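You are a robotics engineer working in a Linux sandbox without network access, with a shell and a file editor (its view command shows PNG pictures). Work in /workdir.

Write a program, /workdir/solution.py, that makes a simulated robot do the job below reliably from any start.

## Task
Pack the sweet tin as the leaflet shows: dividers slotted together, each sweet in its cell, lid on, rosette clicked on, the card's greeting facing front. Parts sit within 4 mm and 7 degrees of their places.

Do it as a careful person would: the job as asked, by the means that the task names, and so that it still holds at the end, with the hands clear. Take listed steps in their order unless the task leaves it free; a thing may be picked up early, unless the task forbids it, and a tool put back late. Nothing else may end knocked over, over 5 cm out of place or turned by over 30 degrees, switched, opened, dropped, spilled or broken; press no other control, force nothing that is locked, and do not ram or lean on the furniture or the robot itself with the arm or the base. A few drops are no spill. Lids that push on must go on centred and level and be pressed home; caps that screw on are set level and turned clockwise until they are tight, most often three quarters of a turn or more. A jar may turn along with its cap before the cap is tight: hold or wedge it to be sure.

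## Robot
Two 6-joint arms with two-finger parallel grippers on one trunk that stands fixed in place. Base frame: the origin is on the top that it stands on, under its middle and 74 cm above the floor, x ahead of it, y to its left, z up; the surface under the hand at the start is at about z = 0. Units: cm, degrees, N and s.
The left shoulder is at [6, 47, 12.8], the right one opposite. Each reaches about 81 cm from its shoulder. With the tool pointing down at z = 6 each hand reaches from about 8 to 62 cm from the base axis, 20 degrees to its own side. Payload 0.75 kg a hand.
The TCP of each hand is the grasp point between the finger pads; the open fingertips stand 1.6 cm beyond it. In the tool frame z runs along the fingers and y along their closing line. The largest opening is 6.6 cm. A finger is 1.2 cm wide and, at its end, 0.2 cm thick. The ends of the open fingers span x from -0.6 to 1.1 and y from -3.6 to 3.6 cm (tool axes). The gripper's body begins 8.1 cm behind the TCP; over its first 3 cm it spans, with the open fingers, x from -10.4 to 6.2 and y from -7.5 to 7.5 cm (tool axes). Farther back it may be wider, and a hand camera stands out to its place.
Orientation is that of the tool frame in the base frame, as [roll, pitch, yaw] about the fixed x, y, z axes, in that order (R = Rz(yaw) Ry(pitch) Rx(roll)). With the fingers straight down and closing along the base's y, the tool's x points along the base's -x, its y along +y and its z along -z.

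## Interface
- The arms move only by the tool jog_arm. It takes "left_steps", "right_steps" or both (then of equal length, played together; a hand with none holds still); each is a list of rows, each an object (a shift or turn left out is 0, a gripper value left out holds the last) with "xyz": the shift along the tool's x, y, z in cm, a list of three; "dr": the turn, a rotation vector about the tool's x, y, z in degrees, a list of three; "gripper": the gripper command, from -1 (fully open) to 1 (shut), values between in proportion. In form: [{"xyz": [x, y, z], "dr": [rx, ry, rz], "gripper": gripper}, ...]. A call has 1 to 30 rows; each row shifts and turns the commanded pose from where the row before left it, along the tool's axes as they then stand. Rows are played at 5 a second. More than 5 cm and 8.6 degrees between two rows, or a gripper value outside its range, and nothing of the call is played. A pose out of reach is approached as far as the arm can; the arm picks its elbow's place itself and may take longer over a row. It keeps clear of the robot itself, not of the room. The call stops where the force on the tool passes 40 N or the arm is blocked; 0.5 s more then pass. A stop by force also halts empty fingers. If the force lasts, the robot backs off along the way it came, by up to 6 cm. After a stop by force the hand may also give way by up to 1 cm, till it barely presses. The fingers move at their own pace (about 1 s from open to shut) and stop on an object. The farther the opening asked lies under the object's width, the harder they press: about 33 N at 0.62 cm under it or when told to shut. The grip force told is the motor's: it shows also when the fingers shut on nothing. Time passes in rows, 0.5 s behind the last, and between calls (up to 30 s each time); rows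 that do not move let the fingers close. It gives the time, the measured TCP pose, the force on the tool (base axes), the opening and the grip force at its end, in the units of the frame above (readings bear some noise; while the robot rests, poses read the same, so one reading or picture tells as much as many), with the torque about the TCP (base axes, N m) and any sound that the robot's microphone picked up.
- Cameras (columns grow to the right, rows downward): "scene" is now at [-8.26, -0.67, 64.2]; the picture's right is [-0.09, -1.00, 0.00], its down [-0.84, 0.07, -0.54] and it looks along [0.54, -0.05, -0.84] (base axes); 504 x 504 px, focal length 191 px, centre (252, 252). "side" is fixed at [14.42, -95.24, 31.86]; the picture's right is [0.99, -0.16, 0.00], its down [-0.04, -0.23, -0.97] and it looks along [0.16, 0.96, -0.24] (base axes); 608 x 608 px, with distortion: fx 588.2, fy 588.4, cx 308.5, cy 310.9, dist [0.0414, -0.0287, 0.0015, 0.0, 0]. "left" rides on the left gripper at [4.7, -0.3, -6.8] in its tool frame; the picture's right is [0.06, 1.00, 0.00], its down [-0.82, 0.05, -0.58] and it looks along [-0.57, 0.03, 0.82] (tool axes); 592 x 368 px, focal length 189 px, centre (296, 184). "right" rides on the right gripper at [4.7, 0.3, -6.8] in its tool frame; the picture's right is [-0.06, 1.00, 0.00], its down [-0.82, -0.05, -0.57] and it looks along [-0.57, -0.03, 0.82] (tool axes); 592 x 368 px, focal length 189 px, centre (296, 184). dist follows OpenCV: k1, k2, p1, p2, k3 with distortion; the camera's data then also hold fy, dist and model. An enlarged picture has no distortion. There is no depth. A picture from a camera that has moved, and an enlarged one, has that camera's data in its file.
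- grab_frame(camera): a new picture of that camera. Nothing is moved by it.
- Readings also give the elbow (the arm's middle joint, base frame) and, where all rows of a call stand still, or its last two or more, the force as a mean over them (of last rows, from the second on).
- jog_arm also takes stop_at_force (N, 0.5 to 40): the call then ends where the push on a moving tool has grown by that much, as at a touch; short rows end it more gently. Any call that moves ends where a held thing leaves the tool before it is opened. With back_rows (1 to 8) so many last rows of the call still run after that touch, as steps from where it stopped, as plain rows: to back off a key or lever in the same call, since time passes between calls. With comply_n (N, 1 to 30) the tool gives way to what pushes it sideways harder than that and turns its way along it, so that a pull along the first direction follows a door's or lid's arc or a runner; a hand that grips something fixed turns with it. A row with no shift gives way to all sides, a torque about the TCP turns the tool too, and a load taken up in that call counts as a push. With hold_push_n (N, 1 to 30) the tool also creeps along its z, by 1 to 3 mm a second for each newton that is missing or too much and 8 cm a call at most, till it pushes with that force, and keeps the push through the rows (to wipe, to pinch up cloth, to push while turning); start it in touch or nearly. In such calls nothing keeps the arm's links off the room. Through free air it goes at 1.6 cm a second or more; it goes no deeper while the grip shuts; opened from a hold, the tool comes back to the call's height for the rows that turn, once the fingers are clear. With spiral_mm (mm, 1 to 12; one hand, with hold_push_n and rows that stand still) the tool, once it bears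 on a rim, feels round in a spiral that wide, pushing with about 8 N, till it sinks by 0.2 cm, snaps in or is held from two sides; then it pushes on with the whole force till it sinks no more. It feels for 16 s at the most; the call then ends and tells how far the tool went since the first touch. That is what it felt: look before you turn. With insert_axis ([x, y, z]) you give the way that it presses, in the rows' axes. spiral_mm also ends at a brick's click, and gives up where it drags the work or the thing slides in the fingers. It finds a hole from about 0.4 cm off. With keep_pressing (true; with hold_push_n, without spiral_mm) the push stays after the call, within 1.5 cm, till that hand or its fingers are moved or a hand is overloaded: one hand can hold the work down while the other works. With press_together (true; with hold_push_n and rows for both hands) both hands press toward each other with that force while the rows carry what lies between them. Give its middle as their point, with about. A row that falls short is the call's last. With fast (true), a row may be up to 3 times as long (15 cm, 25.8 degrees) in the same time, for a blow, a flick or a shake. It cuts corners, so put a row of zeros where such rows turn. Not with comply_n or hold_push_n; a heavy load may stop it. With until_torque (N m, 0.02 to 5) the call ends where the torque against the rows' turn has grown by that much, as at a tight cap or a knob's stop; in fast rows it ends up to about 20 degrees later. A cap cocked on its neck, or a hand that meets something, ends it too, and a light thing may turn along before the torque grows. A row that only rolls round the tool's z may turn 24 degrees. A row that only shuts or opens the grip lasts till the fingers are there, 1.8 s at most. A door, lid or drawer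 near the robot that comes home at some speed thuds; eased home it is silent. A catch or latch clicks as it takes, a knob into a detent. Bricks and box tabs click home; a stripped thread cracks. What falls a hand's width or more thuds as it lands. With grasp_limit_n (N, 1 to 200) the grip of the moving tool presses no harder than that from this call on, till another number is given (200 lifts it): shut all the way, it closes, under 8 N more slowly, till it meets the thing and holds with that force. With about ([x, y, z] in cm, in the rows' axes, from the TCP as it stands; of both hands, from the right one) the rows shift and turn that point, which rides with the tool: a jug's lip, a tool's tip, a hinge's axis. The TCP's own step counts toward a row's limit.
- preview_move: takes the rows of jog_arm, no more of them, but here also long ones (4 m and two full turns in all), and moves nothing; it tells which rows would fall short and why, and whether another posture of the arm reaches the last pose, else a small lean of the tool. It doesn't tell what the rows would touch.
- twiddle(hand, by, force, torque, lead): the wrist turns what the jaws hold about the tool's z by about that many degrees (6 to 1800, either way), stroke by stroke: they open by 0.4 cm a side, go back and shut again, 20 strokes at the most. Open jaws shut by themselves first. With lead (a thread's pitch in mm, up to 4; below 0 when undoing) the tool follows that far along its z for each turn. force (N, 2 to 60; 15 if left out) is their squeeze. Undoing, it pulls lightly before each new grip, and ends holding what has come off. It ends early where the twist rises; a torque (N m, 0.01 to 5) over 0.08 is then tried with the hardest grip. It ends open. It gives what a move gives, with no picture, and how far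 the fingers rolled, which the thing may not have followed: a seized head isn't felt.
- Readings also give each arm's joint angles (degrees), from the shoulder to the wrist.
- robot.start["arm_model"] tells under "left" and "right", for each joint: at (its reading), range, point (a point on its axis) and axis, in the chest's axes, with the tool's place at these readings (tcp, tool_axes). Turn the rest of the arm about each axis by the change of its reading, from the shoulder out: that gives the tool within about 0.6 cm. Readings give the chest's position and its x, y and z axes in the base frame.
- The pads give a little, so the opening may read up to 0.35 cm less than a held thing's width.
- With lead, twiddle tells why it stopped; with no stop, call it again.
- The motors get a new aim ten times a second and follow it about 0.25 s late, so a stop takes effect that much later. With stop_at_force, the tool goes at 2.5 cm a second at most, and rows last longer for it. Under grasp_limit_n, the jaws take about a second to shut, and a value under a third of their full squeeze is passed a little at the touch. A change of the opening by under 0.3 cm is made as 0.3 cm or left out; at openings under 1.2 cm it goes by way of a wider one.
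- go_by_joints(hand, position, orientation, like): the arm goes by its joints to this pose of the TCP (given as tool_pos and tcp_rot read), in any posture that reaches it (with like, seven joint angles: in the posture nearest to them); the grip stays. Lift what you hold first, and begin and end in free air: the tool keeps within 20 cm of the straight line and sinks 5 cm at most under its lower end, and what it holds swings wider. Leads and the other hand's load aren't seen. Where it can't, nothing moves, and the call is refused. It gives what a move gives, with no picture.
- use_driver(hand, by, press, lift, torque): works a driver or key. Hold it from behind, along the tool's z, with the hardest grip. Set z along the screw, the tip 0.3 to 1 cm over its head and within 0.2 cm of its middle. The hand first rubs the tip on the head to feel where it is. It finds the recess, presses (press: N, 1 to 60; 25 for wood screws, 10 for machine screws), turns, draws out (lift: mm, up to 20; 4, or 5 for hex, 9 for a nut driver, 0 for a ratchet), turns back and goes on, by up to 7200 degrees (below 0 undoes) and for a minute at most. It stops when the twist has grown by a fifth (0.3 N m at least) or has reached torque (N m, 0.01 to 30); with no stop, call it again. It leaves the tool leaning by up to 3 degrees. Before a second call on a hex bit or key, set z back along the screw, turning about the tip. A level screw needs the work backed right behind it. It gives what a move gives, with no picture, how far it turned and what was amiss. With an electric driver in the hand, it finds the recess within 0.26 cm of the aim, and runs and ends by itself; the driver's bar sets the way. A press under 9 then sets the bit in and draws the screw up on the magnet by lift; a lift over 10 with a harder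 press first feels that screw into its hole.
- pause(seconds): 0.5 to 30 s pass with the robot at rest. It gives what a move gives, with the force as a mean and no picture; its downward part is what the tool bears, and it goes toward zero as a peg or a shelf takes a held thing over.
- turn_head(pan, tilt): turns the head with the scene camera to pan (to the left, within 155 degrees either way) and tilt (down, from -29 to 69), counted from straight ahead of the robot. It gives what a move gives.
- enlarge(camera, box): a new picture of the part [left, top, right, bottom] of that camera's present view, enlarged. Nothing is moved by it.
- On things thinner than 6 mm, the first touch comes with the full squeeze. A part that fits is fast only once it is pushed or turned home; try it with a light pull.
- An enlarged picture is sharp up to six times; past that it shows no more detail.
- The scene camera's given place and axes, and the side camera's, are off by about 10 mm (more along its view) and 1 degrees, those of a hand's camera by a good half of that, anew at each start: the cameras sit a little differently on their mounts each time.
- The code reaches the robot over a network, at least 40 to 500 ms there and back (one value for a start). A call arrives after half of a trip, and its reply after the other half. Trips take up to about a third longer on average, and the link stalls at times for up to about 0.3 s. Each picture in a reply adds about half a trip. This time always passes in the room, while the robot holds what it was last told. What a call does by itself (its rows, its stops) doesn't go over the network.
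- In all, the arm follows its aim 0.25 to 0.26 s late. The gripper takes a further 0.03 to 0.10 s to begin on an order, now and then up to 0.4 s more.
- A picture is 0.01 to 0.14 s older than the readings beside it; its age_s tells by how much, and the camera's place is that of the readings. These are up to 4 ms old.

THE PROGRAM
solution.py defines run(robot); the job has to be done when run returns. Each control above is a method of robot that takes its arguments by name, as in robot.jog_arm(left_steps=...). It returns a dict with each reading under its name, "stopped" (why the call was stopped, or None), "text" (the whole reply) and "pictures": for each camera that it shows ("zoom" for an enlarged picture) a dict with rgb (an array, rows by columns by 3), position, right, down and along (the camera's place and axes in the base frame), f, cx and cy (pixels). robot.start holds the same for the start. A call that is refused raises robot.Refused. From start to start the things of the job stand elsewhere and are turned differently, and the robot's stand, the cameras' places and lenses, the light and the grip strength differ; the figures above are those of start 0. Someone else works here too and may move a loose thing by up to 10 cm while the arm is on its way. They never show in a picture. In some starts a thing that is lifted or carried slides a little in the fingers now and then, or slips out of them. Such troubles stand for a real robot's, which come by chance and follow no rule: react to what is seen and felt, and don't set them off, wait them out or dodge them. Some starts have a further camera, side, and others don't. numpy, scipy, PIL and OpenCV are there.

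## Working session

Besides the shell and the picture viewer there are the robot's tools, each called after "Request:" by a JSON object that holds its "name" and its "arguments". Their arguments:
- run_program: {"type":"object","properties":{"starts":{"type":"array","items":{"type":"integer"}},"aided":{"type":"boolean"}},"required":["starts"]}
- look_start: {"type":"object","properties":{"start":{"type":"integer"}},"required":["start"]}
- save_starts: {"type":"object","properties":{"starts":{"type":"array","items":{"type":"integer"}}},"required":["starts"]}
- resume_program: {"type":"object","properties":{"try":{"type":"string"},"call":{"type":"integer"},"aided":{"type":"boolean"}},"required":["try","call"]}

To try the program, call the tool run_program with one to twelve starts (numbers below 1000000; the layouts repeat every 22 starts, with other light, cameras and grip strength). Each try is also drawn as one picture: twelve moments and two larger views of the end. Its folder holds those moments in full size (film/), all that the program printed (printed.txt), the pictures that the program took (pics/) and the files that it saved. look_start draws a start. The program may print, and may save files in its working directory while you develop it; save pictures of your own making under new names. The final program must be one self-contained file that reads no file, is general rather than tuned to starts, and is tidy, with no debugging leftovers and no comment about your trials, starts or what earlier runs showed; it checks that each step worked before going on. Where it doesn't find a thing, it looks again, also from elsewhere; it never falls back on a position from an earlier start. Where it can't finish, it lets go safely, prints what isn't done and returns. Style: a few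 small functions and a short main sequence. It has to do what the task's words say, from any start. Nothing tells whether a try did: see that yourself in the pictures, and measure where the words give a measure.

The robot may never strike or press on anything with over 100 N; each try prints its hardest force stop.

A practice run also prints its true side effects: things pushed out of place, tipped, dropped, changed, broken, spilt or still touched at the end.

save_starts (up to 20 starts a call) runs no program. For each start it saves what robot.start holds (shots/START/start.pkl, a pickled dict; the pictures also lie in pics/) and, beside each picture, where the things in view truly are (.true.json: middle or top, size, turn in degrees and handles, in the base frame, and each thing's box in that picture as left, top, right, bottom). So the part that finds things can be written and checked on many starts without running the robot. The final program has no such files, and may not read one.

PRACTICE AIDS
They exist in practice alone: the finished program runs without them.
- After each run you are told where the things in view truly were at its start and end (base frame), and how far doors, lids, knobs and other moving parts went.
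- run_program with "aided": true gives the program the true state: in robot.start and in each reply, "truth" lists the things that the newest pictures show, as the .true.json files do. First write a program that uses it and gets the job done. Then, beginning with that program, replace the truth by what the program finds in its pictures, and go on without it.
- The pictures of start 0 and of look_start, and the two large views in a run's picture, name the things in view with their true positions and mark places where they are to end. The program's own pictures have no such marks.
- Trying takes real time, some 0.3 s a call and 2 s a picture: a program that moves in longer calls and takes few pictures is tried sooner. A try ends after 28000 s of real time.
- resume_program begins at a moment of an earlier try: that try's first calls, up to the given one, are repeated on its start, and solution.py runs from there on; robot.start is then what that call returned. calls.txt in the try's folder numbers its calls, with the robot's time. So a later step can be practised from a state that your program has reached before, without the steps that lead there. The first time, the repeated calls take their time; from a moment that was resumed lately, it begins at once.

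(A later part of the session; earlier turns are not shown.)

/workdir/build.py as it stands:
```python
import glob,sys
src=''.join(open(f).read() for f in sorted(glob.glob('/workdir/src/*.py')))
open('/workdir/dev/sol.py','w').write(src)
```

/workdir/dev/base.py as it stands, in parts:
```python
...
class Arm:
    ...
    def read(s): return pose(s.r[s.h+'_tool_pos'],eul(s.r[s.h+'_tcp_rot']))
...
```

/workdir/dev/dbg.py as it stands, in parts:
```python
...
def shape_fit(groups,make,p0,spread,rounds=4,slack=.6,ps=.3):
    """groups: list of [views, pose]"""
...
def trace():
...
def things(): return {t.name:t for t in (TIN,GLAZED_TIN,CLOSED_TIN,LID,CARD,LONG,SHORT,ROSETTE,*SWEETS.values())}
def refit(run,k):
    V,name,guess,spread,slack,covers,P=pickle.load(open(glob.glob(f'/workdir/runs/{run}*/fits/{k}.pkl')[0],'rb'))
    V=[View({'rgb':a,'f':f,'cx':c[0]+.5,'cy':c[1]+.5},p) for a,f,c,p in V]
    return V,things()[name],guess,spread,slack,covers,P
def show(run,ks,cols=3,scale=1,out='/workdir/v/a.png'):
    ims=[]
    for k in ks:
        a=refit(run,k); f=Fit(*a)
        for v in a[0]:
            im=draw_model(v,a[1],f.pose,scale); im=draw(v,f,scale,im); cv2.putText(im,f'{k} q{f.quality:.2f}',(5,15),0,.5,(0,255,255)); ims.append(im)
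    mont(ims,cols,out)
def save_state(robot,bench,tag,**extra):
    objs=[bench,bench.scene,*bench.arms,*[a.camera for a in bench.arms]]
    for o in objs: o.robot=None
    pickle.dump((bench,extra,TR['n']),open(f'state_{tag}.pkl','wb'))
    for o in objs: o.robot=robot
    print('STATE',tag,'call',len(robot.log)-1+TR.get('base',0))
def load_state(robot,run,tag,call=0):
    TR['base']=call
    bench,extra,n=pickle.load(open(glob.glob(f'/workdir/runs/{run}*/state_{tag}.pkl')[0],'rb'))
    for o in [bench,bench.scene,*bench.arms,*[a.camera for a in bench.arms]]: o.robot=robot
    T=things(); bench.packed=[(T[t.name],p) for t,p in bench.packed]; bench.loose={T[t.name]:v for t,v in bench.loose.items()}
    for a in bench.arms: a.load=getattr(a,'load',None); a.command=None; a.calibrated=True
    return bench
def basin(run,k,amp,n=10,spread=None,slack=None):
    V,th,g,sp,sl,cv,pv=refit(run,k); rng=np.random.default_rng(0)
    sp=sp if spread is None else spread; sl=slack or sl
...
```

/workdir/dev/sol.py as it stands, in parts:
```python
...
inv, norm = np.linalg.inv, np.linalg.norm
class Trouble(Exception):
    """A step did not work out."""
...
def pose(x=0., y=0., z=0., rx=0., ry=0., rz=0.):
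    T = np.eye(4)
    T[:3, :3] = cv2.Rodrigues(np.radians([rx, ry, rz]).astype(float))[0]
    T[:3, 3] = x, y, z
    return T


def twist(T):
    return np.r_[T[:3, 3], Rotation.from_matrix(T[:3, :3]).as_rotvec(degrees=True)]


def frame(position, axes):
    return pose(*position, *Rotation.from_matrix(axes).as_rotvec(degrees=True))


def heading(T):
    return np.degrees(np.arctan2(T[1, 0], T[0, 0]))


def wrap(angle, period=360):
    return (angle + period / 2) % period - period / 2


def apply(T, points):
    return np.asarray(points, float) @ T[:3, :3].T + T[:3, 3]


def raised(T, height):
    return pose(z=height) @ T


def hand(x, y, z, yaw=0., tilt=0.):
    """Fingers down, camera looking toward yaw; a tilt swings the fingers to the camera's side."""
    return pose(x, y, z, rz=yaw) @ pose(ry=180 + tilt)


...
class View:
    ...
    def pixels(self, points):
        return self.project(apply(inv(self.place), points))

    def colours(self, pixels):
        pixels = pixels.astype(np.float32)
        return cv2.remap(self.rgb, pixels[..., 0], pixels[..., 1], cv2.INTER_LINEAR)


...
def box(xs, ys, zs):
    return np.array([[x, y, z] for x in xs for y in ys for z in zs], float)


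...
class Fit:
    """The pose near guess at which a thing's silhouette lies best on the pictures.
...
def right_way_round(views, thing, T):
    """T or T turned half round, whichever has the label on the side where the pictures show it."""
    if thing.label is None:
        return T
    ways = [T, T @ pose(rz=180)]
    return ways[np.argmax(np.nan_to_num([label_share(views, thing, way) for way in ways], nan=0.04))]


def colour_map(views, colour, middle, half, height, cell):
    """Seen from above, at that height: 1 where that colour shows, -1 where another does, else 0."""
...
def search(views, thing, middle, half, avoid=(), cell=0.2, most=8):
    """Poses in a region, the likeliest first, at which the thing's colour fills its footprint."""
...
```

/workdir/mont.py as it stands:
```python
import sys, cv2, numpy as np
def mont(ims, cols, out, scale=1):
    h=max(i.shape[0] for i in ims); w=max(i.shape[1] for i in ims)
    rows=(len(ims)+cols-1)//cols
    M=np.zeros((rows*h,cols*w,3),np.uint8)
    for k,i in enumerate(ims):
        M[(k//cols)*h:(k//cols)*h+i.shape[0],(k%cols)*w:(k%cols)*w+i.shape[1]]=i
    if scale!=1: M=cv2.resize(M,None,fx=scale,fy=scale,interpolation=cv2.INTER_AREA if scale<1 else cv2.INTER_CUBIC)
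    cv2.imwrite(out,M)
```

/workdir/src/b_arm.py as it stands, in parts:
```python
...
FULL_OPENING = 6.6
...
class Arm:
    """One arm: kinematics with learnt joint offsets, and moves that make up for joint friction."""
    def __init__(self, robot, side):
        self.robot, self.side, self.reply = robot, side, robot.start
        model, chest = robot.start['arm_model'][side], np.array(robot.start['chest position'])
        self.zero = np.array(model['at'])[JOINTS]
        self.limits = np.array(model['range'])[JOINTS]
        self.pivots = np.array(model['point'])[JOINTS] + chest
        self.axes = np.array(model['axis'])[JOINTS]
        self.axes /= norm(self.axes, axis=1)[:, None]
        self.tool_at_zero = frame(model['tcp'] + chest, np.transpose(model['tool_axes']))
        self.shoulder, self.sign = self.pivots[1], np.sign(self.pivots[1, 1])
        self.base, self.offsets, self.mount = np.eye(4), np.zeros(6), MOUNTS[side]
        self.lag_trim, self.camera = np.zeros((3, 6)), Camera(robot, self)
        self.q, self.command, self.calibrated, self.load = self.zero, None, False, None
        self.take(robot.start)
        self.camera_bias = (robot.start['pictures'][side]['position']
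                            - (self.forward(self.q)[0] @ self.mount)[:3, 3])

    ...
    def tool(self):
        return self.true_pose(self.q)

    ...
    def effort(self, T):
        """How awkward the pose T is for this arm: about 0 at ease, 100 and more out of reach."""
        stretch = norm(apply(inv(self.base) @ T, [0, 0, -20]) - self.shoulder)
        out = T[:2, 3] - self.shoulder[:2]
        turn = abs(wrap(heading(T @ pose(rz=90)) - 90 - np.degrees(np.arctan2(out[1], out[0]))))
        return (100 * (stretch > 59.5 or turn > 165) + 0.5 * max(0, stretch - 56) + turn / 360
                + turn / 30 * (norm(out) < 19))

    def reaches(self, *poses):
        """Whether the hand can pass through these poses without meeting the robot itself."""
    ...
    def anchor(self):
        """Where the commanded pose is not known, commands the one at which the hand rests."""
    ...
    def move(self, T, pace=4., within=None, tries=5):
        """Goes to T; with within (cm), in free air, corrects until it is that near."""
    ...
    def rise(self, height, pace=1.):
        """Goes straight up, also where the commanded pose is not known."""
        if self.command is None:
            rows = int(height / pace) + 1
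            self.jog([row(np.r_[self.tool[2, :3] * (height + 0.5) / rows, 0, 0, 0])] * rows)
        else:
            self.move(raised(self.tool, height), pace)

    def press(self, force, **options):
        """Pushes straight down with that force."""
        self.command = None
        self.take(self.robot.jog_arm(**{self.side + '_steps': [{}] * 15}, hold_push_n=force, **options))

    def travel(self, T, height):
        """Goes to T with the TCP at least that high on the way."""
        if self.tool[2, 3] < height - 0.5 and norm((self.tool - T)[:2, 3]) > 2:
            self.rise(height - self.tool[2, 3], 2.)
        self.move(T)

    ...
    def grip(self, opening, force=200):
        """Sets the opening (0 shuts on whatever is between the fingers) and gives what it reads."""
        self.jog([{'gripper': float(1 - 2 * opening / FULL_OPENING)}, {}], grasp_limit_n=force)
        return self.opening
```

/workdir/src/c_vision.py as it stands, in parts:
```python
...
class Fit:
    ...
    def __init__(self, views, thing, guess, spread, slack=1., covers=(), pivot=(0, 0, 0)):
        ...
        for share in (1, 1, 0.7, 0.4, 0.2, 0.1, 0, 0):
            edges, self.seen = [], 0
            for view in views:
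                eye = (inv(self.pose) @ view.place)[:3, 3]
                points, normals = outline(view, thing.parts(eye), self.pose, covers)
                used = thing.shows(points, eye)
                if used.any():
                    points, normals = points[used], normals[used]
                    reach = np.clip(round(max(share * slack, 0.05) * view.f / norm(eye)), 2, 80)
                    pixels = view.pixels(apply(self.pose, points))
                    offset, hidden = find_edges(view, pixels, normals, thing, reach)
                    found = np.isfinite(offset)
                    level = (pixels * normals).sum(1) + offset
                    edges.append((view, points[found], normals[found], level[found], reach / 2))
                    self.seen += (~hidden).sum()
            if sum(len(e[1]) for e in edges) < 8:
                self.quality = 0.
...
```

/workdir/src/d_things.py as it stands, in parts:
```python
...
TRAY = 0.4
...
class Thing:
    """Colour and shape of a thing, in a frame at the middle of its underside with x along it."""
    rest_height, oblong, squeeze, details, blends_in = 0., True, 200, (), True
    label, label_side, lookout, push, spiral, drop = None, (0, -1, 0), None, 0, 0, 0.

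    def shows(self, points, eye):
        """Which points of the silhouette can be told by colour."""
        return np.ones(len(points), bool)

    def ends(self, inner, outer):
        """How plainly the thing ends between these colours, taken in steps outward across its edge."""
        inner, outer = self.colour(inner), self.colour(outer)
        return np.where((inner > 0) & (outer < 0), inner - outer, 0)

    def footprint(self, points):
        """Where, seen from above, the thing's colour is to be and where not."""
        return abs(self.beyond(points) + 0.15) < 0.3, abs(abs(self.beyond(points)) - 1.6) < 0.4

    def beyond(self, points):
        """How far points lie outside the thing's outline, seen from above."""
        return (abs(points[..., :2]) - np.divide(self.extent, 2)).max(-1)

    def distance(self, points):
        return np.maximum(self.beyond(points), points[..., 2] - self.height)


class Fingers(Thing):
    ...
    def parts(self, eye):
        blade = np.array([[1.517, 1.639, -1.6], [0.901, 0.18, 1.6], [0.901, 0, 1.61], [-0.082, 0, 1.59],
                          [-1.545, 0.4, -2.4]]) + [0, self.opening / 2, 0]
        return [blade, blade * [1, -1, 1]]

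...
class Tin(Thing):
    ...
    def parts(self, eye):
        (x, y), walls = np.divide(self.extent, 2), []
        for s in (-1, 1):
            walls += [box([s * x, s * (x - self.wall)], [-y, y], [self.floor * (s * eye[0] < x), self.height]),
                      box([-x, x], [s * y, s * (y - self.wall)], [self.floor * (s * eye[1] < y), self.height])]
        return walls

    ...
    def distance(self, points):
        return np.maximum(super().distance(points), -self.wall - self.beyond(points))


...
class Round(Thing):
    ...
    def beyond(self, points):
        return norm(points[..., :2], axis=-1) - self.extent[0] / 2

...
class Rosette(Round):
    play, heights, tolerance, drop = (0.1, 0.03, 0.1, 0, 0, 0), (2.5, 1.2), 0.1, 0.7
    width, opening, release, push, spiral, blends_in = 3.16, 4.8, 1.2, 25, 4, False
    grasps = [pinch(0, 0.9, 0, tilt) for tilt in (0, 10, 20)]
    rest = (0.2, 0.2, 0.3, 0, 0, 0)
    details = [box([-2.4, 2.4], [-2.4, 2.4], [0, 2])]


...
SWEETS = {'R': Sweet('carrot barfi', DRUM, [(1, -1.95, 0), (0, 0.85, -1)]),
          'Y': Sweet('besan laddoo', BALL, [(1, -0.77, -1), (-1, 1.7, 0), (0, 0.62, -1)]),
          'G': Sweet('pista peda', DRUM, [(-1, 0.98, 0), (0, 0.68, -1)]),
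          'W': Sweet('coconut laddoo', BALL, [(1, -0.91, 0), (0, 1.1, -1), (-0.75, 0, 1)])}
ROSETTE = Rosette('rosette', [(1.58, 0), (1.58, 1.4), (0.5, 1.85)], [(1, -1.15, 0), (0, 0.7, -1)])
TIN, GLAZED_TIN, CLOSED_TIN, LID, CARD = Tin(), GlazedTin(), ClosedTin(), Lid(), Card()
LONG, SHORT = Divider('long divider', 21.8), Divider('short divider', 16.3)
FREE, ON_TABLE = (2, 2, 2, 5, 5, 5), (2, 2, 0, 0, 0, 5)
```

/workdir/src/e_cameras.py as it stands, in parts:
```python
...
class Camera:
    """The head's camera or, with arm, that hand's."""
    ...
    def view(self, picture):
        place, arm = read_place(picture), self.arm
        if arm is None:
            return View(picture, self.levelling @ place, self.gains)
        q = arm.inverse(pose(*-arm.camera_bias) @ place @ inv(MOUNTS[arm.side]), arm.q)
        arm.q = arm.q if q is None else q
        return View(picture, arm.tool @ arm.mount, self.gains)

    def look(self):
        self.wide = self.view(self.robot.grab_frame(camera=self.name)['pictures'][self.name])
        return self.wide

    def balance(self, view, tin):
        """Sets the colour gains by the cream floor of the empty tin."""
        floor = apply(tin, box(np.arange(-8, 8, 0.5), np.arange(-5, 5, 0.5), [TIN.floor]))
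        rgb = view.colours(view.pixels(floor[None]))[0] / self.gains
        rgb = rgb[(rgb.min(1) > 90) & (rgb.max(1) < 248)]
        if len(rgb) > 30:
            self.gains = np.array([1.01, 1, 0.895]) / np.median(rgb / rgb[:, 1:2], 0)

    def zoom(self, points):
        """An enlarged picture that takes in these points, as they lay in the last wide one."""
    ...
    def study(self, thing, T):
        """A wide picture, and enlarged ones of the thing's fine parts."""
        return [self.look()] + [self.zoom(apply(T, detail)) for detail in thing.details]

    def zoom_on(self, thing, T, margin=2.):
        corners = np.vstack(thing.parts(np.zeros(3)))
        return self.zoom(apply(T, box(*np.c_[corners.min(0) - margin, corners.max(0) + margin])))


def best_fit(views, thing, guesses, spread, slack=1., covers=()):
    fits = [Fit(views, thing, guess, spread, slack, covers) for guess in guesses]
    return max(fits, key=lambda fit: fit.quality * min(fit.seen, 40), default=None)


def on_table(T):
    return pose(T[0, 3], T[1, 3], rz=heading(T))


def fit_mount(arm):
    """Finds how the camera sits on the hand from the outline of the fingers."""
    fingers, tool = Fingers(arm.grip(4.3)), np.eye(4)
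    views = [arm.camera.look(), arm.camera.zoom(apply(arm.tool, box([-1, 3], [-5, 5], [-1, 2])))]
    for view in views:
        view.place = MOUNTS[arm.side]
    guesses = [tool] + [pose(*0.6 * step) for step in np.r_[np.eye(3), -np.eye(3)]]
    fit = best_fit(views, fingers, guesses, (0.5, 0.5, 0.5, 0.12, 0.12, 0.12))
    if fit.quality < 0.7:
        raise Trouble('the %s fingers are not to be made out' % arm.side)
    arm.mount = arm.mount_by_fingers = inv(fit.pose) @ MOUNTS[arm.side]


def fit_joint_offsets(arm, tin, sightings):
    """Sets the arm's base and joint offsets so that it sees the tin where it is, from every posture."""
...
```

View /workdir/v/a.png

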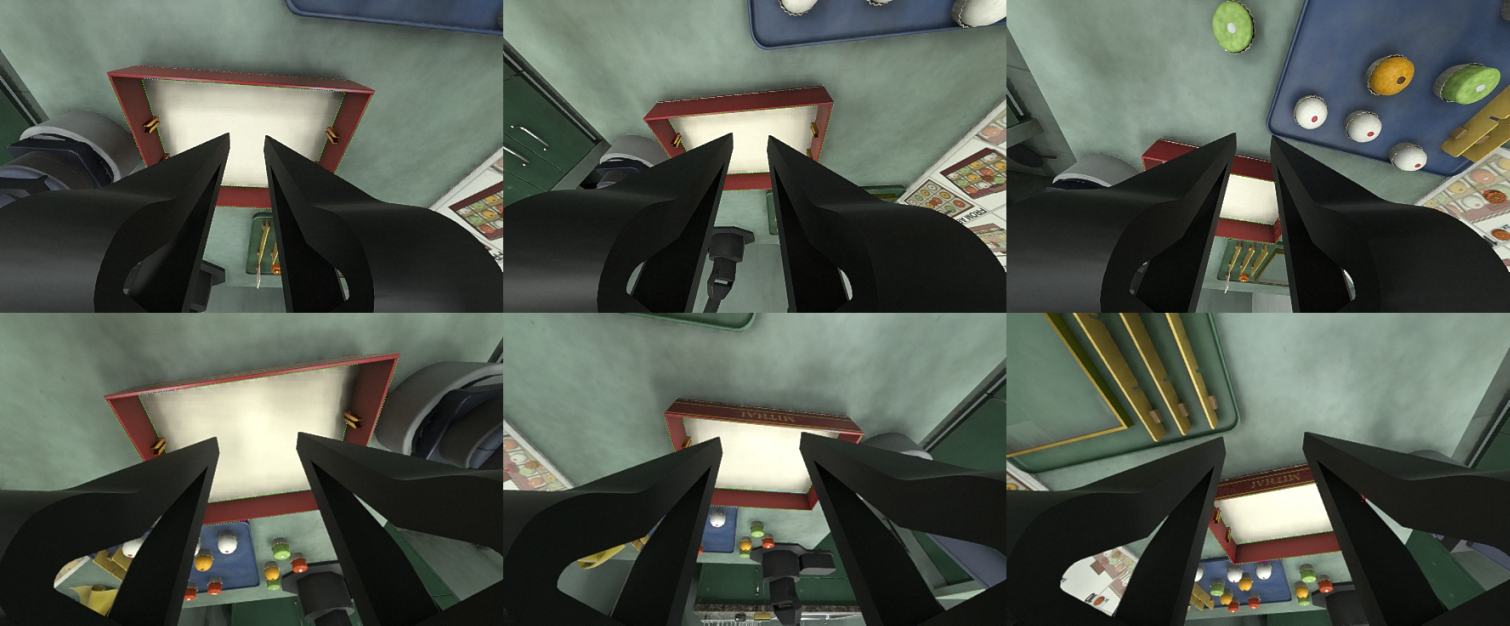

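```bash
cd /workdir; cat > src/f_bench.py <<'E'


# ---------------------------------------------------------------- the bench

TABLE = (29, 2), (27, 52)


def bodies(things):
    return [apply(T, part) for thing, T in things for part in thing.parts(np.zeros(3))]


def apart(thing, A, B):
    """How far any corner of the thing moves between two poses."""
    corners = box(*np.outer(thing.extent, [-0.5, 0.5]) * thing.oblong, [0, thing.height])
    return norm(apply(A, corners) - apply(B, corners), axis=1).max()


class Bench:
    """The robot, its last survey of the table, and the tin with what has gone into it."""

    def __init__(self, robot):
        self.robot, self.scene = robot, Camera(robot)
        self.arms = Arm(robot, 'left'), Arm(robot, 'right')
        self.views, self.loose = [], {}
        self.tin, self.berth, self.packed, self.errand = None, None, [], None

    @property
    def closed(self):
        return any(thing is LID for thing, _ in self.packed)

    def contents(self, tin=None):
        return [(thing, (self.tin if tin is None else tin) @ place) for thing, place in self.packed]

    def looks(self, tin, others=()):
        """What the tin is known by just now, and the bodies that hide parts of that."""
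        lids = [(thing, T) for thing, T in others if thing is LID]
        if self.closed:
            return CLOSED_TIN, bodies([*others, *[entry for entry in self.contents(tin) if entry[0] is ROSETTE]])
        return (GLAZED_TIN, bodies(lids)) if lids else (TIN, bodies([*others, *self.contents(tin)]))

    def park(self, but=None):
        for arm in self.arms:
            if arm is not but:
                arm.park()

    def survey(self):
        """Pictures the table from the head in enlarged tiles, with the arms out of the way."""
        self.park()
        self.scene.look()
        self.views = [self.scene.zoom(box([x, x + 29], [y, y + 38], [0, 4])) for x in (2, 29) for y in (-53, -17, 19)]
        self.loose = {}

    def find(self, thing):
        """Where such things stand outside the tin, going by the last survey."""
        if thing not in self.loose:
            spread, self.loose[thing] = (1, 1, 0.2, 0, 0, 8 * thing.oblong), []
            for guess in search(self.views, thing, *TABLE, [(self.tin, np.add(LID.extent, 1))], most=10):
                fit = Fit(self.views, thing, guess, spread, 1.2)
                if fit.quality > thing.least and all(norm((fit.pose - T)[:2, 3]) > 2 for T in self.loose[thing]):
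                    self.loose[thing].append(right_way_round(self.views, thing, fit.pose))
        return self.loose[thing]

    def locate_tin(self):
        """Finds the tin with the head's camera and levels that camera by it; gives the picture."""
        self.park()
        wide = self.scene.look()
        for guess in search([wide], CLOSED_TIN if self.closed else TIN, *TABLE, cell=0.3, most=3):
            if self.tin is not None and abs(wrap(heading(guess) - heading(self.tin))) > 90:
                guess = guess @ pose(rz=180)
            if not self.packed:
                self.scene.balance(wide, guess)
            view, (shell, covers) = self.scene.zoom_on(TIN, guess, 3), self.looks(guess)
            fit = Fit([view], shell, guess, FREE, 1.5, covers)
            if fit.quality > 0.7:
                self.tin = on_table(fit.pose)
                self.scene.levelling = self.tin @ inv(fit.pose) @ self.scene.levelling
                view.place = self.tin @ inv(fit.pose) @ view.place
                return view
        raise Trouble('the tin is not to be seen')

    def sight_tin(self, views, others=()):
        """The tin's pose as a hand's camera has it, with those other things before it."""
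        shell, covers = self.looks(self.tin, others)
        fit = Fit(views, shell, self.tin, (0.3, 0.3, 0.1, 0.3, 0.3, 0.7), 1., covers)
        if fit.quality < 0.6:
            raise Trouble('the tin is not where it was')
        self.tin = on_table(fit.pose)
        return fit.pose


# ---------------------------------------------------------------- taking and putting

PADS = (0.41, 0, 1.1)


class Errand:
    """A thing's way into the tin: the arm, its grasp on the thing and the goal in the tin's frame."""

    def __init__(self, thing, arm, grasp, goal):
        self.thing, self.arm, self.grasp, self.goal, self.arrived = thing, arm, grasp, goal, False


def crowding(tool, fingers, things):
    """A cost that grows as the fingers, with the tool at that pose, come near those things."""
    gap = min(thing.distance(apply(inv(T) @ tool, fingers)).min() for thing, T in things)
    return 15 * max(0, 0.35 - gap) ** 2


def plan(bench, thing, sources, place):
    """The easiest errand from one of the sources to the place in the tin, and that source."""
    inside = [(TIN, bench.tin), *bench.contents()]
    around = inside + [(other, T) for other, poses in bench.loose.items() for T in poses]

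    def rank(arm, grasp, poses, opening, things):
        fingers, ranked = Fingers(opening).corners(), []
        for T in poses:
            cost = arm.effort(raised(T @ grasp, thing.heights[0]))
            if cost < 100:
                near = [(other, P) for other, P in things if other is TIN or 1 < norm((P - T)[:2, 3]) < 14]
                ranked.append((cost + crowding(T @ grasp, fingers, near), T))
        return sorted(ranked, key=lambda entry: entry[0])[:3]

    options = []
    for arm in bench.arms:
        for grasp in thing.grasps:
            picks = rank(arm, grasp, [T @ pose(rz=turn) for T in sources for turn in thing.turns], thing.opening, around)
            puts = rank(arm, grasp, [bench.tin @ place @ pose(rz=turn) for turn in thing.turns],
                        thing.width + thing.release, inside)
            options += [(a + b + norm(grasp[:2, 2]), arm, T, grasp, P) for a, T in picks for b, P in puts]
    for cost, arm, T, grasp, P in sorted(options, key=lambda option: option[0])[:24]:
        if all(arm.reaches(raised(Q @ grasp, thing.heights[0]), Q @ grasp) for Q in (T, P)):
            print('plan', thing.name, arm.side, round(cost, 2), twist(T), twist(P), twist(pose(ry=180) @ grasp)[3:])  #D
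            return Errand(thing, arm, grasp, inv(bench.tin) @ P), T
    raise Trouble('no hand can bring the %s to its place' % thing.name if sources else 'no %s is to be seen' % thing.name)


def sight(arm, thing, T, slack=1.5):
    """The pose of a thing that stands about at T, as the hand's camera has it."""
    guesses = [T @ pose(x, y) for x, y in 0.5 * slack * np.array([[0, 0], [1, 0], [-1, 0], [0, 1], [0, -1]])]
    fit = best_fit(arm.camera.study(thing, T), thing, guesses, (1, 1, 0.3, 0, 0, 4 * thing.oblong), slack)
    if fit.quality < 0.6 or fit.seen < 20:
        raise Trouble('the %s is not where it was' % thing.name)
    return fit.pose


def take(bench, arm, thing, T, grasp):
    """Steers the hand down to the thing by sight and grips it."""
    bench.park(but=arm)
    arm.grip(thing.opening)
    clear = thing.height - apply(grasp, [0, 0, 1.6])[2] + 0.7
    arm.travel(raised(T @ grasp, clear + 2.5), 9)
    for height in (clear, 0):
        for _ in range(4):
            before, T = T, sight(arm, thing, T)
            if height or apart(thing, before, T) < 0.4:
                break
            arm.move(raised(T @ grasp, clear), 2., 0.15)
        arm.move(raised(T @ grasp, height), 2. if height else 0.7, 0.15)
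    T = sight(arm, thing, T, 0.6)
    if norm((T @ grasp - arm.tool)[:3, 3]) > 0.8:
        raise Trouble('the %s is not between the fingers' % thing.name)
    width = arm.grip(0, thing.squeeze)
    print('took', thing.name, width, twist(inv(T @ grasp) @ arm.tool).round(2))  #D
    if not thing.width - 0.4 < width < thing.width + 0.3:
        raise Trouble('the fingers did not close on the %s' % thing.name)
    arm.load = inv(arm.tool) @ T


def let_go(arm, gap):
    """Opens the fingers by that much and draws them up."""
    arm.load = None
    arm.grip(min(arm.opening + gap, FULL_OPENING))
    arm.rise(4.)


def carry(bench, errand):
    """Draws the thing up from where it stood and brings it over its goal."""
    arm, thing = errand.arm, errand.thing
    top = max(T[2, 3] + other.height for other, T in [(CARD, pose(z=TRAY)), *bench.contents()])
    arm.rise(2., 0.7)
    arm.travel(raised(bench.tin @ errand.goal, thing.heights[0] + 0.4) @ inv(arm.load),
               top + 1.3 + (arm.tool - arm.tool @ arm.load)[2, 3])


def line_up(bench, errand):
    """Lowers the held thing in stages, lining it up by sight at each; gives its goal in the room."""
    arm, thing, stage = errand.arm, errand.thing, 0
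    for _ in range(12):
        views = arm.camera.study(thing, arm.tool @ arm.load)
        tin = bench.sight_tin(views[:1], [(thing, arm.tool @ arm.load)])
        fit = Fit(views, thing, arm.tool @ arm.load, thing.play, 0.8,
                  bodies(bench.contents(tin)) * thing.blends_in, apply(inv(arm.load), PADS))
        arm.load, goal = inv(arm.tool) @ fit.pose, tin @ errand.goal
        print('stage', stage, 'miss', twist(inv(raised(goal, thing.heights[stage])) @ fit.pose), 'held', twist(pose(ry=180) @ arm.load))  #D
        stage += apart(thing, fit.pose, raised(goal, thing.heights[stage])) < 2 * thing.tolerance
        if stage == len(thing.heights):
            return goal
        arm.move(raised(goal, thing.heights[stage]) @ inv(arm.load), 0.6, 0.7 * thing.tolerance)
    raise Trouble('the %s does not line up' % thing.name)


def put(bench, errand):
    """Sets the held thing in its place, presses it home if it is a tight fit, and lets go."""
    arm, thing = errand.arm, errand.thing
    carry(bench, errand)
    errand.arrived = True
    goal = line_up(bench, errand)
    arm.move(raised(goal, thing.drop) @ inv(arm.load), 0.6, None if thing.push else 0.7 * thing.tolerance)
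    print('down', twist(inv(goal) @ arm.tool @ arm.load), arm.reply[arm.side + '_ft_force'])  #D
    if thing.push:
        arm.press(thing.push, **({'spiral_mm': thing.spiral} if thing.spiral else {}))
        print('pressed', twist(inv(goal) @ arm.tool @ arm.load), arm.reply[arm.side + '_ft_force'], said(arm))  #D
        arm.anchor()
        print('eased', twist(inv(goal) @ arm.tool @ arm.load), arm.reply[arm.side + '_ft_force'])  #D
    let_go(arm, thing.release)


def inspect(bench, errand):
    """The pose in the tin's frame at which the thing has come to rest; None if it is not by its goal."""
    arm, thing, goal = errand.arm, errand.thing, bench.tin @ errand.goal
    if thing.lookout is None:
        lookout = raised(goal @ errand.grasp, 4.)
    else:
        lookout = min((goal @ pose(rz=turn) @ thing.lookout for turn in (0, 180)), key=arm.effort)
        arm.grip(FULL_OPENING)
    if norm(twist(inv(lookout) @ arm.tool)) > 4:
        arm.move(lookout)
    views = arm.camera.study(thing, goal)
    tin = bench.sight_tin(views[:1], [(thing, goal)])
    fit = Fit(views, thing, tin @ errand.goal, thing.rest, 1., bodies(bench.contents(tin)) * thing.blends_in)
    print('inspect', thing.name, round(fit.quality, 2), twist(inv(tin @ errand.goal) @ fit.pose))  #D
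    return inv(tin) @ right_way_round(views, thing, fit.pose) if fit.quality > 0.45 else None
E
cat > src/g_job.py <<'E'


# ---------------------------------------------------------------- getting ready

FAR_STATIONS = [(-12, 8, 14, -50, 0), (-8, 8, 13, -90, 0), (-10, 14, 12, -60, 0)]
STATIONS = [(0, 6, 12, -90, 0), (2, 12, 15, -100, -10), (-4, 5, 11, 0, 0), (0, -2, 12, 60, 20), (6, 6, 11, -160, 10),
            (0, 18, 13, -80, 0)]


def calibrate(bench, arm, stations):
    """Learns the arm's joint offsets by looking at the tin from stations about it; gives the views."""
    (x, y), s, sightings, views = bench.tin[:2, 3], arm.sign, [], []
    bench.park(but=arm)
    arm.grip(FULL_OPENING)
    for dx, dy, z, yaw, tilt in stations:
        T = hand(x + dx, y + dy * s, z, yaw * s, tilt)
        if arm.reaches(T):
            arm.travel(T, 9)
            views.append(arm.camera.look())
            fit = Fit(views[-1:], TIN, bench.tin, FREE, 1.5 if sightings else 3.)
            if fit.quality > 0.6:
                arm.camera.balance(views[-1], fit.pose)
                sightings.append((arm.q, inv(views[-1].place) @ fit.pose, fit.doubt))
                views[-1].place = bench.tin @ inv(fit.pose) @ views[-1].place
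                misses = fit_joint_offsets(arm, bench.tin, sightings)
    if len(sightings) < 0.6 * len(views) or not views or np.std(misses) > 2.5:
        raise Trouble('the %s hand does not see the tin where it should be' % arm.side)
    print('calibrated', arm.side, len(sightings), np.std(misses).round(2), arm.offsets.round(2), twist(arm.base).round(2))  #D
    return views


def find_berth(bench):
    """A free place for the tin, square to the robot, where both hands reach all over it."""
    points, _ = colour_map([], None, (21, 0), (14, 26), 0, 0.2)
    rgb = np.max([view.colours(view.pixels(points)) for view in bench.views], 0)
    tint = cv2.blur(rgb / (rgb[..., 1:2] + 1), (3, 3))
    own = (TIN.beyond(apply(inv(bench.tin), points)) < 0.2) | (TIN.beyond(apply(inv(bench.tin), points - [2.5, 0, 0])) < 0.2)
    taken = (abs(tint - np.median(tint[~own], 0)).max(-1) > 0.08) & ~own
    taken = points[cv2.morphologyEx(taken.astype(np.uint8), cv2.MORPH_OPEN, np.ones((5, 5))) > 0]
    places = [pose(20, y, rz=90 * round(heading(bench.tin) / 90)) for y in np.arange(-8, 10, 0.2)]
    return max(places, key=lambda T: TIN.beyond(apply(inv(T), taken)).min(initial=1.) - 0.05 * abs(T[1, 3] - 2))


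def draw_tin_near(bench):
    """Where the tin stands off its berth, a free hand takes it by a wall and slides it there."""
    goal = find_berth(bench)
    print('tin', twist(bench.tin), 'berth', twist(goal))  #D
    if bench.closed or apart(TIN, bench.tin, goal) < 3:
        return
    walls = [pose(rz=90 * k) @ pose(x=(TIN.extent[k % 2] - TIN.wall) / 2) for k in range(4)]
    grasps = [wall @ hand(0, 0, TIN.height + 0.4, yaw) for wall in walls for yaw in (-90, 90)]
    cost, arm, grasp = min(((arm.effort(bench.tin @ G) + arm.effort(goal @ G) + 0.1 * (bench.tin @ G)[0, 3], arm, G)
                            for arm in bench.arms if arm.load is None for G in grasps), key=lambda option: option[0])
    if cost > 100:
        return
    if not bench.ready:
        calibrate(bench, arm, FAR_STATIONS)
    take(bench, arm, TIN, bench.tin, grasp)
    arm.load, start = None, on_table(arm.tool @ inv(grasp))
    for share in (0.3, 0.65, 1):
        arm.move(start @ pose(*share * twist(inv(start) @ goal)) @ grasp, 1.5, 0.3 if share == 1 else None)
    let_go(arm, TIN.opening)
    bench.locate_tin()


def get_ready(bench):
    """Brings the tin within reach, tunes both arms by it and finds its front."""
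    bench.robot.turn_head(pan=0, tilt=58)
    bench.locate_tin()
    bench.survey()
    for arm in bench.arms:
        fit_mount(arm)
    draw_tin_near(bench)
    before = bench.tin
    views = [view for arm in bench.arms for view in calibrate(bench, arm, STATIONS)] + [bench.locate_tin()]
    if apart(TIN, before, bench.tin) > 0.5:
        raise Trouble('the tin has moved')
    bench.tin, bench.ready = right_way_round(views, TIN, bench.tin), True
    print('ready', twist(bench.tin))  #D


# ---------------------------------------------------------------- the job

CHART = ['RGWR', 'YRYG', 'WYGW']
STEPS = ([(LONG, pose(0, y, TIN.floor)) for y in (2.75, -2.75)]
         + [(SHORT, pose(x, 0, TIN.floor, rz=90)) for x in (-5.5, 0, 5.5)]
         + [(sweet, pose(5.5 * c - 8.25, 5.5 - 5.5 * r, TIN.floor))
            for letter, sweet in SWEETS.items() for r in range(3) for c in range(4) if CHART[r][c] == letter]
         + [(LID, pose(z=LID.seat)), (ROSETTE, pose(z=LID.seat + LID.knob)),
            (CARD, pose(0, LID.slot, LID.seat + LID.plate))])


def seated(errand, found):
    miss = twist(inv(errand.goal) @ found)
    return norm(miss[:2]) < 0.33 and miss[2] < 0.35 and norm(miss[3:]) < 4


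def install(bench, thing, place):
    """Brings one thing to its place, going on from wherever an earlier go was broken off."""
    for _ in range(4):
        errand = bench.errand
        if errand is None or errand.arm.load is None:
            found = inspect(bench, errand) if errand and errand.arrived else None
            if found is not None and seated(errand, found):
                bench.packed.append((thing, errand.goal))
                bench.errand = None
                return
            if found is None and not bench.loose.get(thing):
                bench.survey()
            bench.errand, source = plan(bench, thing, bench.find(thing) if found is None else [bench.tin @ found], place)
            bench.errand.arrived = found is not None
            bench.loose[thing] = [T for T in bench.find(thing) if norm((T - source)[:2, 3]) > 1]
            take(bench, bench.errand.arm, thing, source, bench.errand.grasp)
        put(bench, bench.errand)
    raise Trouble('the %s does not sit right' % thing.name)


def draw_back(bench):
    """Takes both hands up and out of the way; a hand that holds something keeps it."""
    for arm in bench.arms:
        if arm.tool[2, 3] < 12:
            if arm.load is None:
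                arm.grip(min(arm.opening + 0.8, FULL_OPENING))
            arm.rise(12 - arm.tool[2, 3])
    bench.park()


def persist(bench, step, *details):
    """Does a step; after any trouble, draws back, takes stock and tries again."""
    for go in range(6):
        try:
            if go:
                draw_back(bench)
            if go and bench.ready:
                bench.locate_tin()
                bench.survey()
                draw_tin_near(bench)
            return step(bench, *details)
        except (Trouble, bench.robot.Refused) as error:
            print('TROUBLE', error)  #D
            trouble = error
    raise Trouble(trouble)


def run(robot):
    bench = Bench(robot)
    try:
        persist(bench, get_ready)
        for thing, place in STEPS:
            persist(bench, install, thing, place)
    except Trouble as trouble:
        print('Not done, as %s: %s' % (trouble, ', '.join(thing.name for thing, _ in STEPS[len(bench.packed):])))
    bench.park()


def said(arm):  #D
    return [l for l in arm.reply['text'].split('\n') if not l.startswith(('left_', 'right_', 'time', 'chest', 'head'))]  #D
E
python - <<'E'
p='/workdir/src/f_bench.py'; s=open(p).read()
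s=s.replace("self.tin, self.berth, self.packed, self.errand = None, None, [], None","self.tin, self.ready, self.packed, self.errand = None, False, [], None")
open(p,'w').write(s)
p='/workdir/src/b_arm.py'; s=open(p).read()
s=s.replace("self.q, self.command, self.calibrated, self.load = self.zero, None, False, None","self.q, self.command, self.load = self.zero, None, None")
open(p,'w').write(s)
p='/workdir/src/d_things.py'; s=open(p).read()
s=s.replace("    label, label_side, lookout, push, spiral, drop = None, (0, -1, 0), None, 0, 0, 0.\n","    label, label_side, lookout, push, spiral, drop, least = None, (0, -1, 0), None, 0, 0, 0., 0.7\n")
open(p,'w').write(s)
p='/workdir/src/e_cameras.py'; s=open(p).read()
s=s.replace('''def best_fit(views, thing, guesses, spread, slack=1., covers=()):
    fits = [Fit(views, thing, guess, spread, slack, covers) for guess in guesses]
    return max(fits, key=lambda fit: fit.quality * min(fit.seen, 40), default=None)
''','''def best_fit(views, thing, guesses, spread, slack=1., covers=(), enough=0.85):
    """The fit from the first guess that gives a good enough one, or else the best."""
    fits = []
    for guess in guesses:
        fits.append(Fit(views, thing, guess, spread, slack, covers))
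        if fits[-1].quality > enough and fits[-1].seen > 40:
            break
    return max(fits, key=lambda fit: fit.quality * min(fit.seen, 40))
''')
s=s.replace("(0.5, 0.5, 0.5, 0.12, 0.12, 0.12))","(0.5, 0.5, 0.5, 0.12, 0.12, 0.12), enough=1)")
open(p,'w').write(s)
p='/workdir/dev/dbg.py'; s=open(p).read()
s=s.replace("    for a in bench.arms: a.load=getattr(a,'load',None); a.command=None; a.calibrated=True\n","""    for a in bench.arms: a.load=getattr(a,'load',None); a.command=None
    bench.ready=getattr(bench,'ready',True); bench.errand=getattr(bench,'errand',None)
    if bench.errand: bench.errand.thing=T[bench.errand.thing.name]
""")
open(p,'w').write(s)
E
cat > dev/exp.py <<'E'
from dbg import *
def main(robot):
    trace()
    b=load_state(robot,'027_start1','lidded',842)
    for a in b.arms: a.take(robot.jog_arm(left_steps=[{}]))
    b.packed.append(STEPS[-3]); b.loose={}
    b.locate_tin(); print(twist(b.tin))
    for k in (-2,-1):
        install(b,*STEPS[k]); save_state(robot,b,'s%d'%(20+k))
    b.survey()
E
python build.py && python -c "
import sys; sys.path.insert(0,'dev'); import exp"
```

```text
(no output)
```

Request:
{"name": "resume_program", "arguments": {"try": "027_start1", "call": 842}}

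```text
start 1: the program crashed; ended at 1378 s after 25 calls; force stops 0; side effects: none; picture: runs/028_start1/film.png
truly, at the start (base frame, cm): sweet tin middle [36.3, -5.4, 2.3], turned -90.0 degrees; long divider middle [42.8, 25.5, 1.6], turned -90.0 degrees; long divider middle [46.3, 25.5, 1.6], turned -90.0 degrees; short divider middle [20.3, -28.0, 1.6], turned -90.0 degrees; short divider middle [23.7, -28.0, 1.6], turned -90.0 degrees; short divider middle [27.1, -28.0, 1.6], turned -90.0 degrees; carrot barfi middle [14.6, 28.6, 1.7], turned 41.0 degrees; pista peda middle [9.3, 18.5, 1.7], turned 176.0 degrees; coconut laddoo middle [21.8, 15.0, 2.1], turned 98.0 degrees; carrot barfi middle [22.9, 36.4, 2.1], turned -42.0 degrees; besan laddoo middle [22.4, 26.5, 2.1], turned 116.0 degrees; carrot barfi middle [35.8, 36.0, 2.1], turned 51.0 degrees; besan laddoo middle [28.8, 29.0, 2.1], turned 145.0 degrees; pista peda middle [6.3, 32.1, 1.7], turned -78.0 degrees; coconut laddoo middle [28.8, 15.0, 2.1], turned 4.0 degrees; besan laddoo middle [35.8, 29.0, 2.1], turned 98.0 degrees
truly, at the end (base frame, cm): sweet tin middle [22.6, -4.7, 2.3], turned -92.0 degrees; long divider middle [25.4, -4.8, 1.8], turned -92.0 degrees; long divider middle [19.9, -4.7, 1.8], turned -92.0 degrees; short divider middle [22.8, 0.8, 1.8], turned 178.0 degrees; short divider middle [22.6, -4.7, 1.8], turned 178.0 degrees; short divider middle [22.4, -10.2, 1.8], turned 178.0 degrees; carrot barfi middle [22.6, -1.8, 2.3], turned 57.0 degrees; pista peda middle [28.1, -2.0, 2.3], turned -126.0 degrees; coconut laddoo middle [17.3, 3.9, 2.3], turned 112.0 degrees; carrot barfi middle [28.4, 3.5, 2.3], turned -148.0 degrees; besan laddoo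 middle [22.3, -7.6, 2.3], turned 115.0 degrees; carrot barfi middle [27.8, -13.2, 2.3], turned -161.0 degrees; besan laddoo middle [17.2, -1.6, 2.3], turned 159.0 degrees; pista peda middle [17.0, -7.2, 2.3], turned -19.0 degrees; coconut laddoo middle [16.8, -12.7, 2.3], turned 107.0 degrees; besan laddoo middle [22.8, 3.7, 2.3], turned 66.0 degrees
  #1 closed tin q0.90 n490 d [-0.27  0.1   0.19 -0.48  0.08 -1.48]
[ 22.28  -4.06   0.    -0.    -0.   -91.48]
plan rosette right 0.02 [ 26.36 -43.    -0.12   0.     0.    15.  ] [22.28 -4.06  6.6   0.    0.   73.52] [ 0. -0.  0.]
  #2 rosette q0.62 n281 d [-0.61  0.11  0.58  0.   -0.   -0.  ]
  #3 rosette q0.62 n280 d [-1.36  0.11  0.58  0.   -0.   -0.  ]
  #4 rosette q0.62 n282 d [ 0.14  0.11  0.58  0.   -0.   -0.  ]
  #5 rosette q0.62 n281 d [-0.61 -0.64  0.58  0.   -0.   -0.  ]
  #6 rosette q0.62 n280 d [-0.61  0.86  0.58  0.   -0.   -0.  ]
  #7 rosette q0.60 n286 d [ 0.04  0.04  0.03 -0.   -0.   -0.  ]
  #8 rosette q0.60 n284 d [-0.71  0.04  0.03 -0.   -0.   -0.  ]
  #9 rosette q0.60 n285 d [ 0.79  0.04  0.03 -0.   -0.   -0.  ]
  #10 rosette q0.60 n286 d [ 0.04 -0.71  0.03 -0.   -0.   -0.  ]
  #11 rosette q0.60 n285 d [ 0.04  0.79  0.03 -0.   -0.   -0.  ]
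  #12 rosette q0.59 n285 d [ 0.07  0.05 -0.05 -0.    0.   -0.  ]
  #13 rosette q0.60 n284 d [-0.23  0.05 -0.06 -0.    0.   -0.  ]
  #14 rosette q0.59 n284 d [ 0.37  0.05 -0.06  0.    0.   -0.  ]
  #15 rosette q0.59 n285 d [ 0.07 -0.25 -0.06 -0.    0.   -0.  ]
  #16 rosette q0.58 n284 d [ 0.07  0.35 -0.06  0.    0.   -0.  ]
Traceback (most recent call last):
  File "solution.py", line 6, in run
    try: exp.main(robot)
         ~~~~~~~~^^^^^^^
  File "/workdir/dev/exp.py", line 9, in main
    install(b,*STEPS[k]); save_state(robot,b,'s%d'%(20+k))
    ~~~~~~~^^^^^^^^^^^^^
  File "/workdir/dev/sol.py", line 1160, in install
    take(bench, bench.errand.arm, thing, source, bench.errand.grasp)
    ~~~~^^^^^^^^^^^^^^^^^^^^^^^^^^^^^^^^^^^^^^^^^^^^^^^^^^^^^^^^^^^^
  File "/workdir/dev/sol.py", line 974, in take
    T = sight(arm, thing, T, 0.6)
  File "/workdir/dev/sol.py", line 957, in sight
    raise Trouble('the %s is not where it was' % thing.name)
sol.Trouble: the rosette is not where it was
```

```bash
cd /workdir; python -c "
import sys; sys.path.insert(0,'dev')
from dbg import *
show('028_start1',[2,12],2,1.3)"
```

```text
(no output)
```

View /workdir/v/a.png

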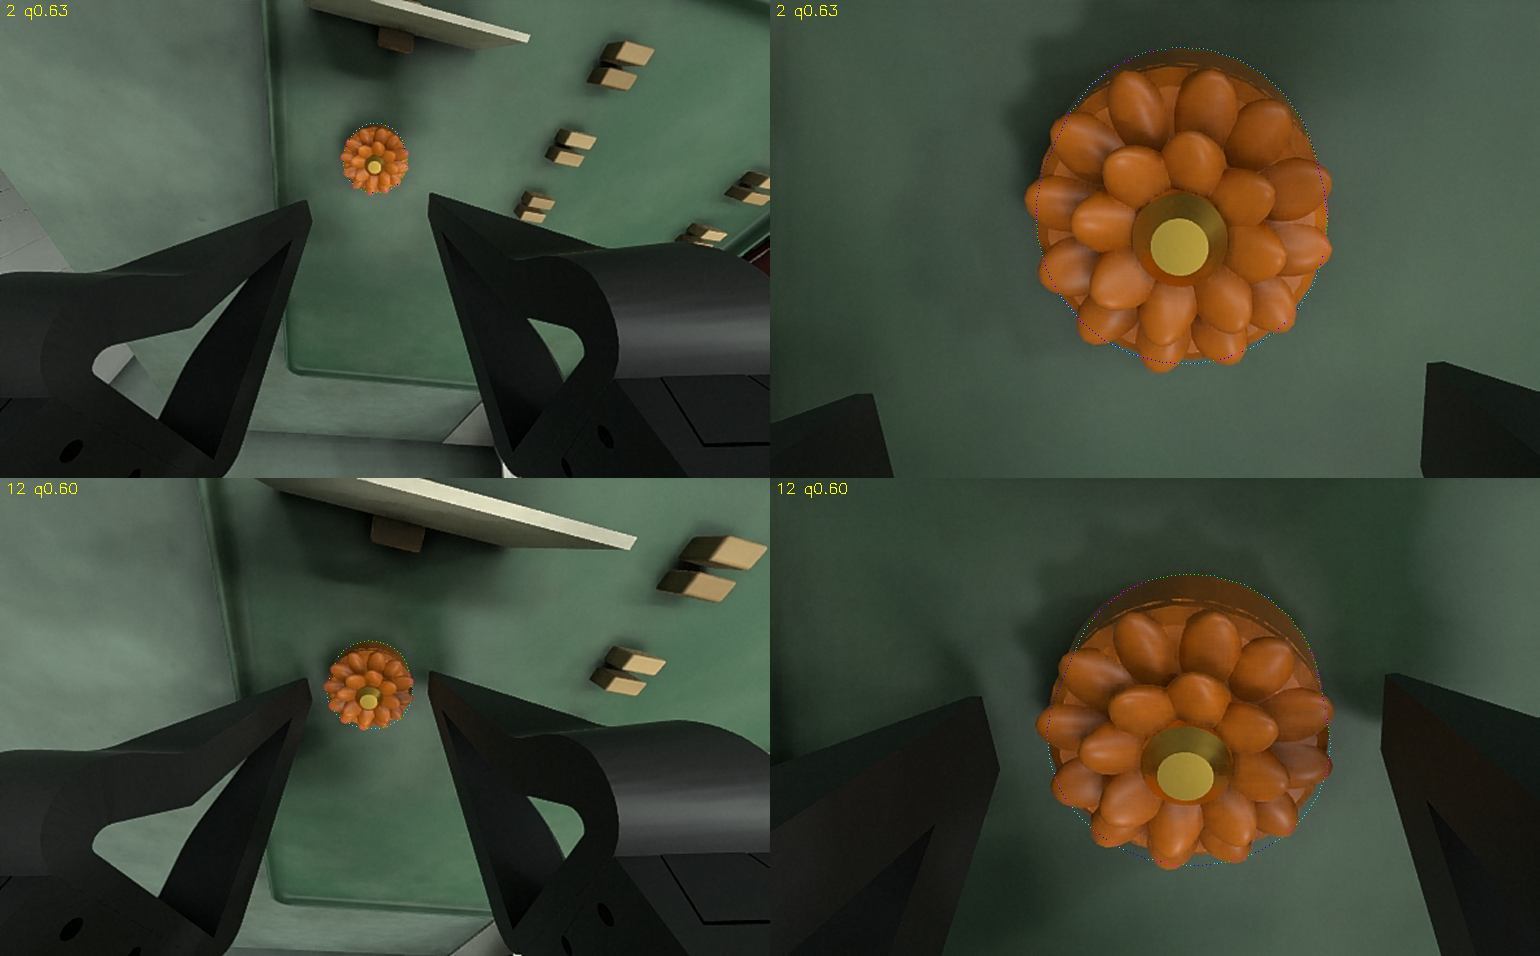

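```bash
cd /workdir; python - <<'E'
p='/workdir/src/c_vision.py'; s=open(p).read()
s=s.replace("max(share * slack, 0.05)","max(share * slack, thing.roughness)")
open(p,'w').write(s)
p='/workdir/src/d_things.py'; s=open(p).read()
s=s.replace("    rest_height, oblong, squeeze, details, blends_in = 0., True, 200, (), True\n","    rest_height, oblong, squeeze, details, blends_in, roughness = 0., True, 200, (), True, 0.05\n")
s=s.replace("    rest = (0.2, 0.2, 0.3, 0, 0, 0)\n","    rest, roughness = (0.2, 0.2, 0.3, 0, 0, 0), 0.18\n")
open(p,'w').write(s)
E
python build.py; cat > t22.py <<'E'
import sys; sys.path.insert(0,'dev')
from dbg import *
A=[refit('028_start1',k) for k in (2,7,12)]
G=[[a[0],Fit(*a).pose] for a in A]
for g in G: print(twist(g[1])); g[1][2,3]=.42
mk=lambda r,z,r2,z2: Rosette('rosette',[(r,0),(r,z),(r2,z2),(.5,1.85)],ROSETTE.mixes)
th,P=shape_fit(G,mk,[1.58,.9,1.5,1.35],(1,1,0.02,0,0,0),rounds=3,slack=.6)
for T in P: print(twist(T))
for a in A:
    f=Fit(a[0],th,*a[2:]); print(twist(f.pose),f.quality)
E
python t22.py
```

```text
[ 25.73 -43.05   0.51   0.    -0.    15.  ]
[ 25.76 -43.01   0.49   0.    -0.    15.  ]
[ 25.81 -42.95   0.42   0.    -0.    15.  ]
shape [1.64, 1.047, 1.528, 1.338] 832 0.64 0.51
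[ 25.81 -43.05   0.42   0.    -0.    15.  ]
[ 25.85 -43.     0.42   0.    -0.    15.  ]
[ 25.89 -42.95   0.42   0.    -0.    15.  ]
[ 25.8  -43.05   0.5    0.    -0.    15.  ] 0.9571428571428572
[ 25.83 -43.     0.51   0.    -0.    15.  ] 0.9822064056939501
[ 25.87 -42.95   0.47   0.    -0.    15.  ] 0.9597069597069597
```

```bash
cd /workdir; sed -i "s/\[(1.58, 0), (1.58, 1.4), (0.5, 1.85)\]/[(1.62, 0), (1.62, 1.05), (1.52, 1.35), (0.4, 1.85)]/; s/width, opening, release, push, spiral, blends_in = 3.16,/width, opening, release, push, spiral, blends_in = 3.2,/" src/d_things.py; python build.py
```

```text
(no output)
```

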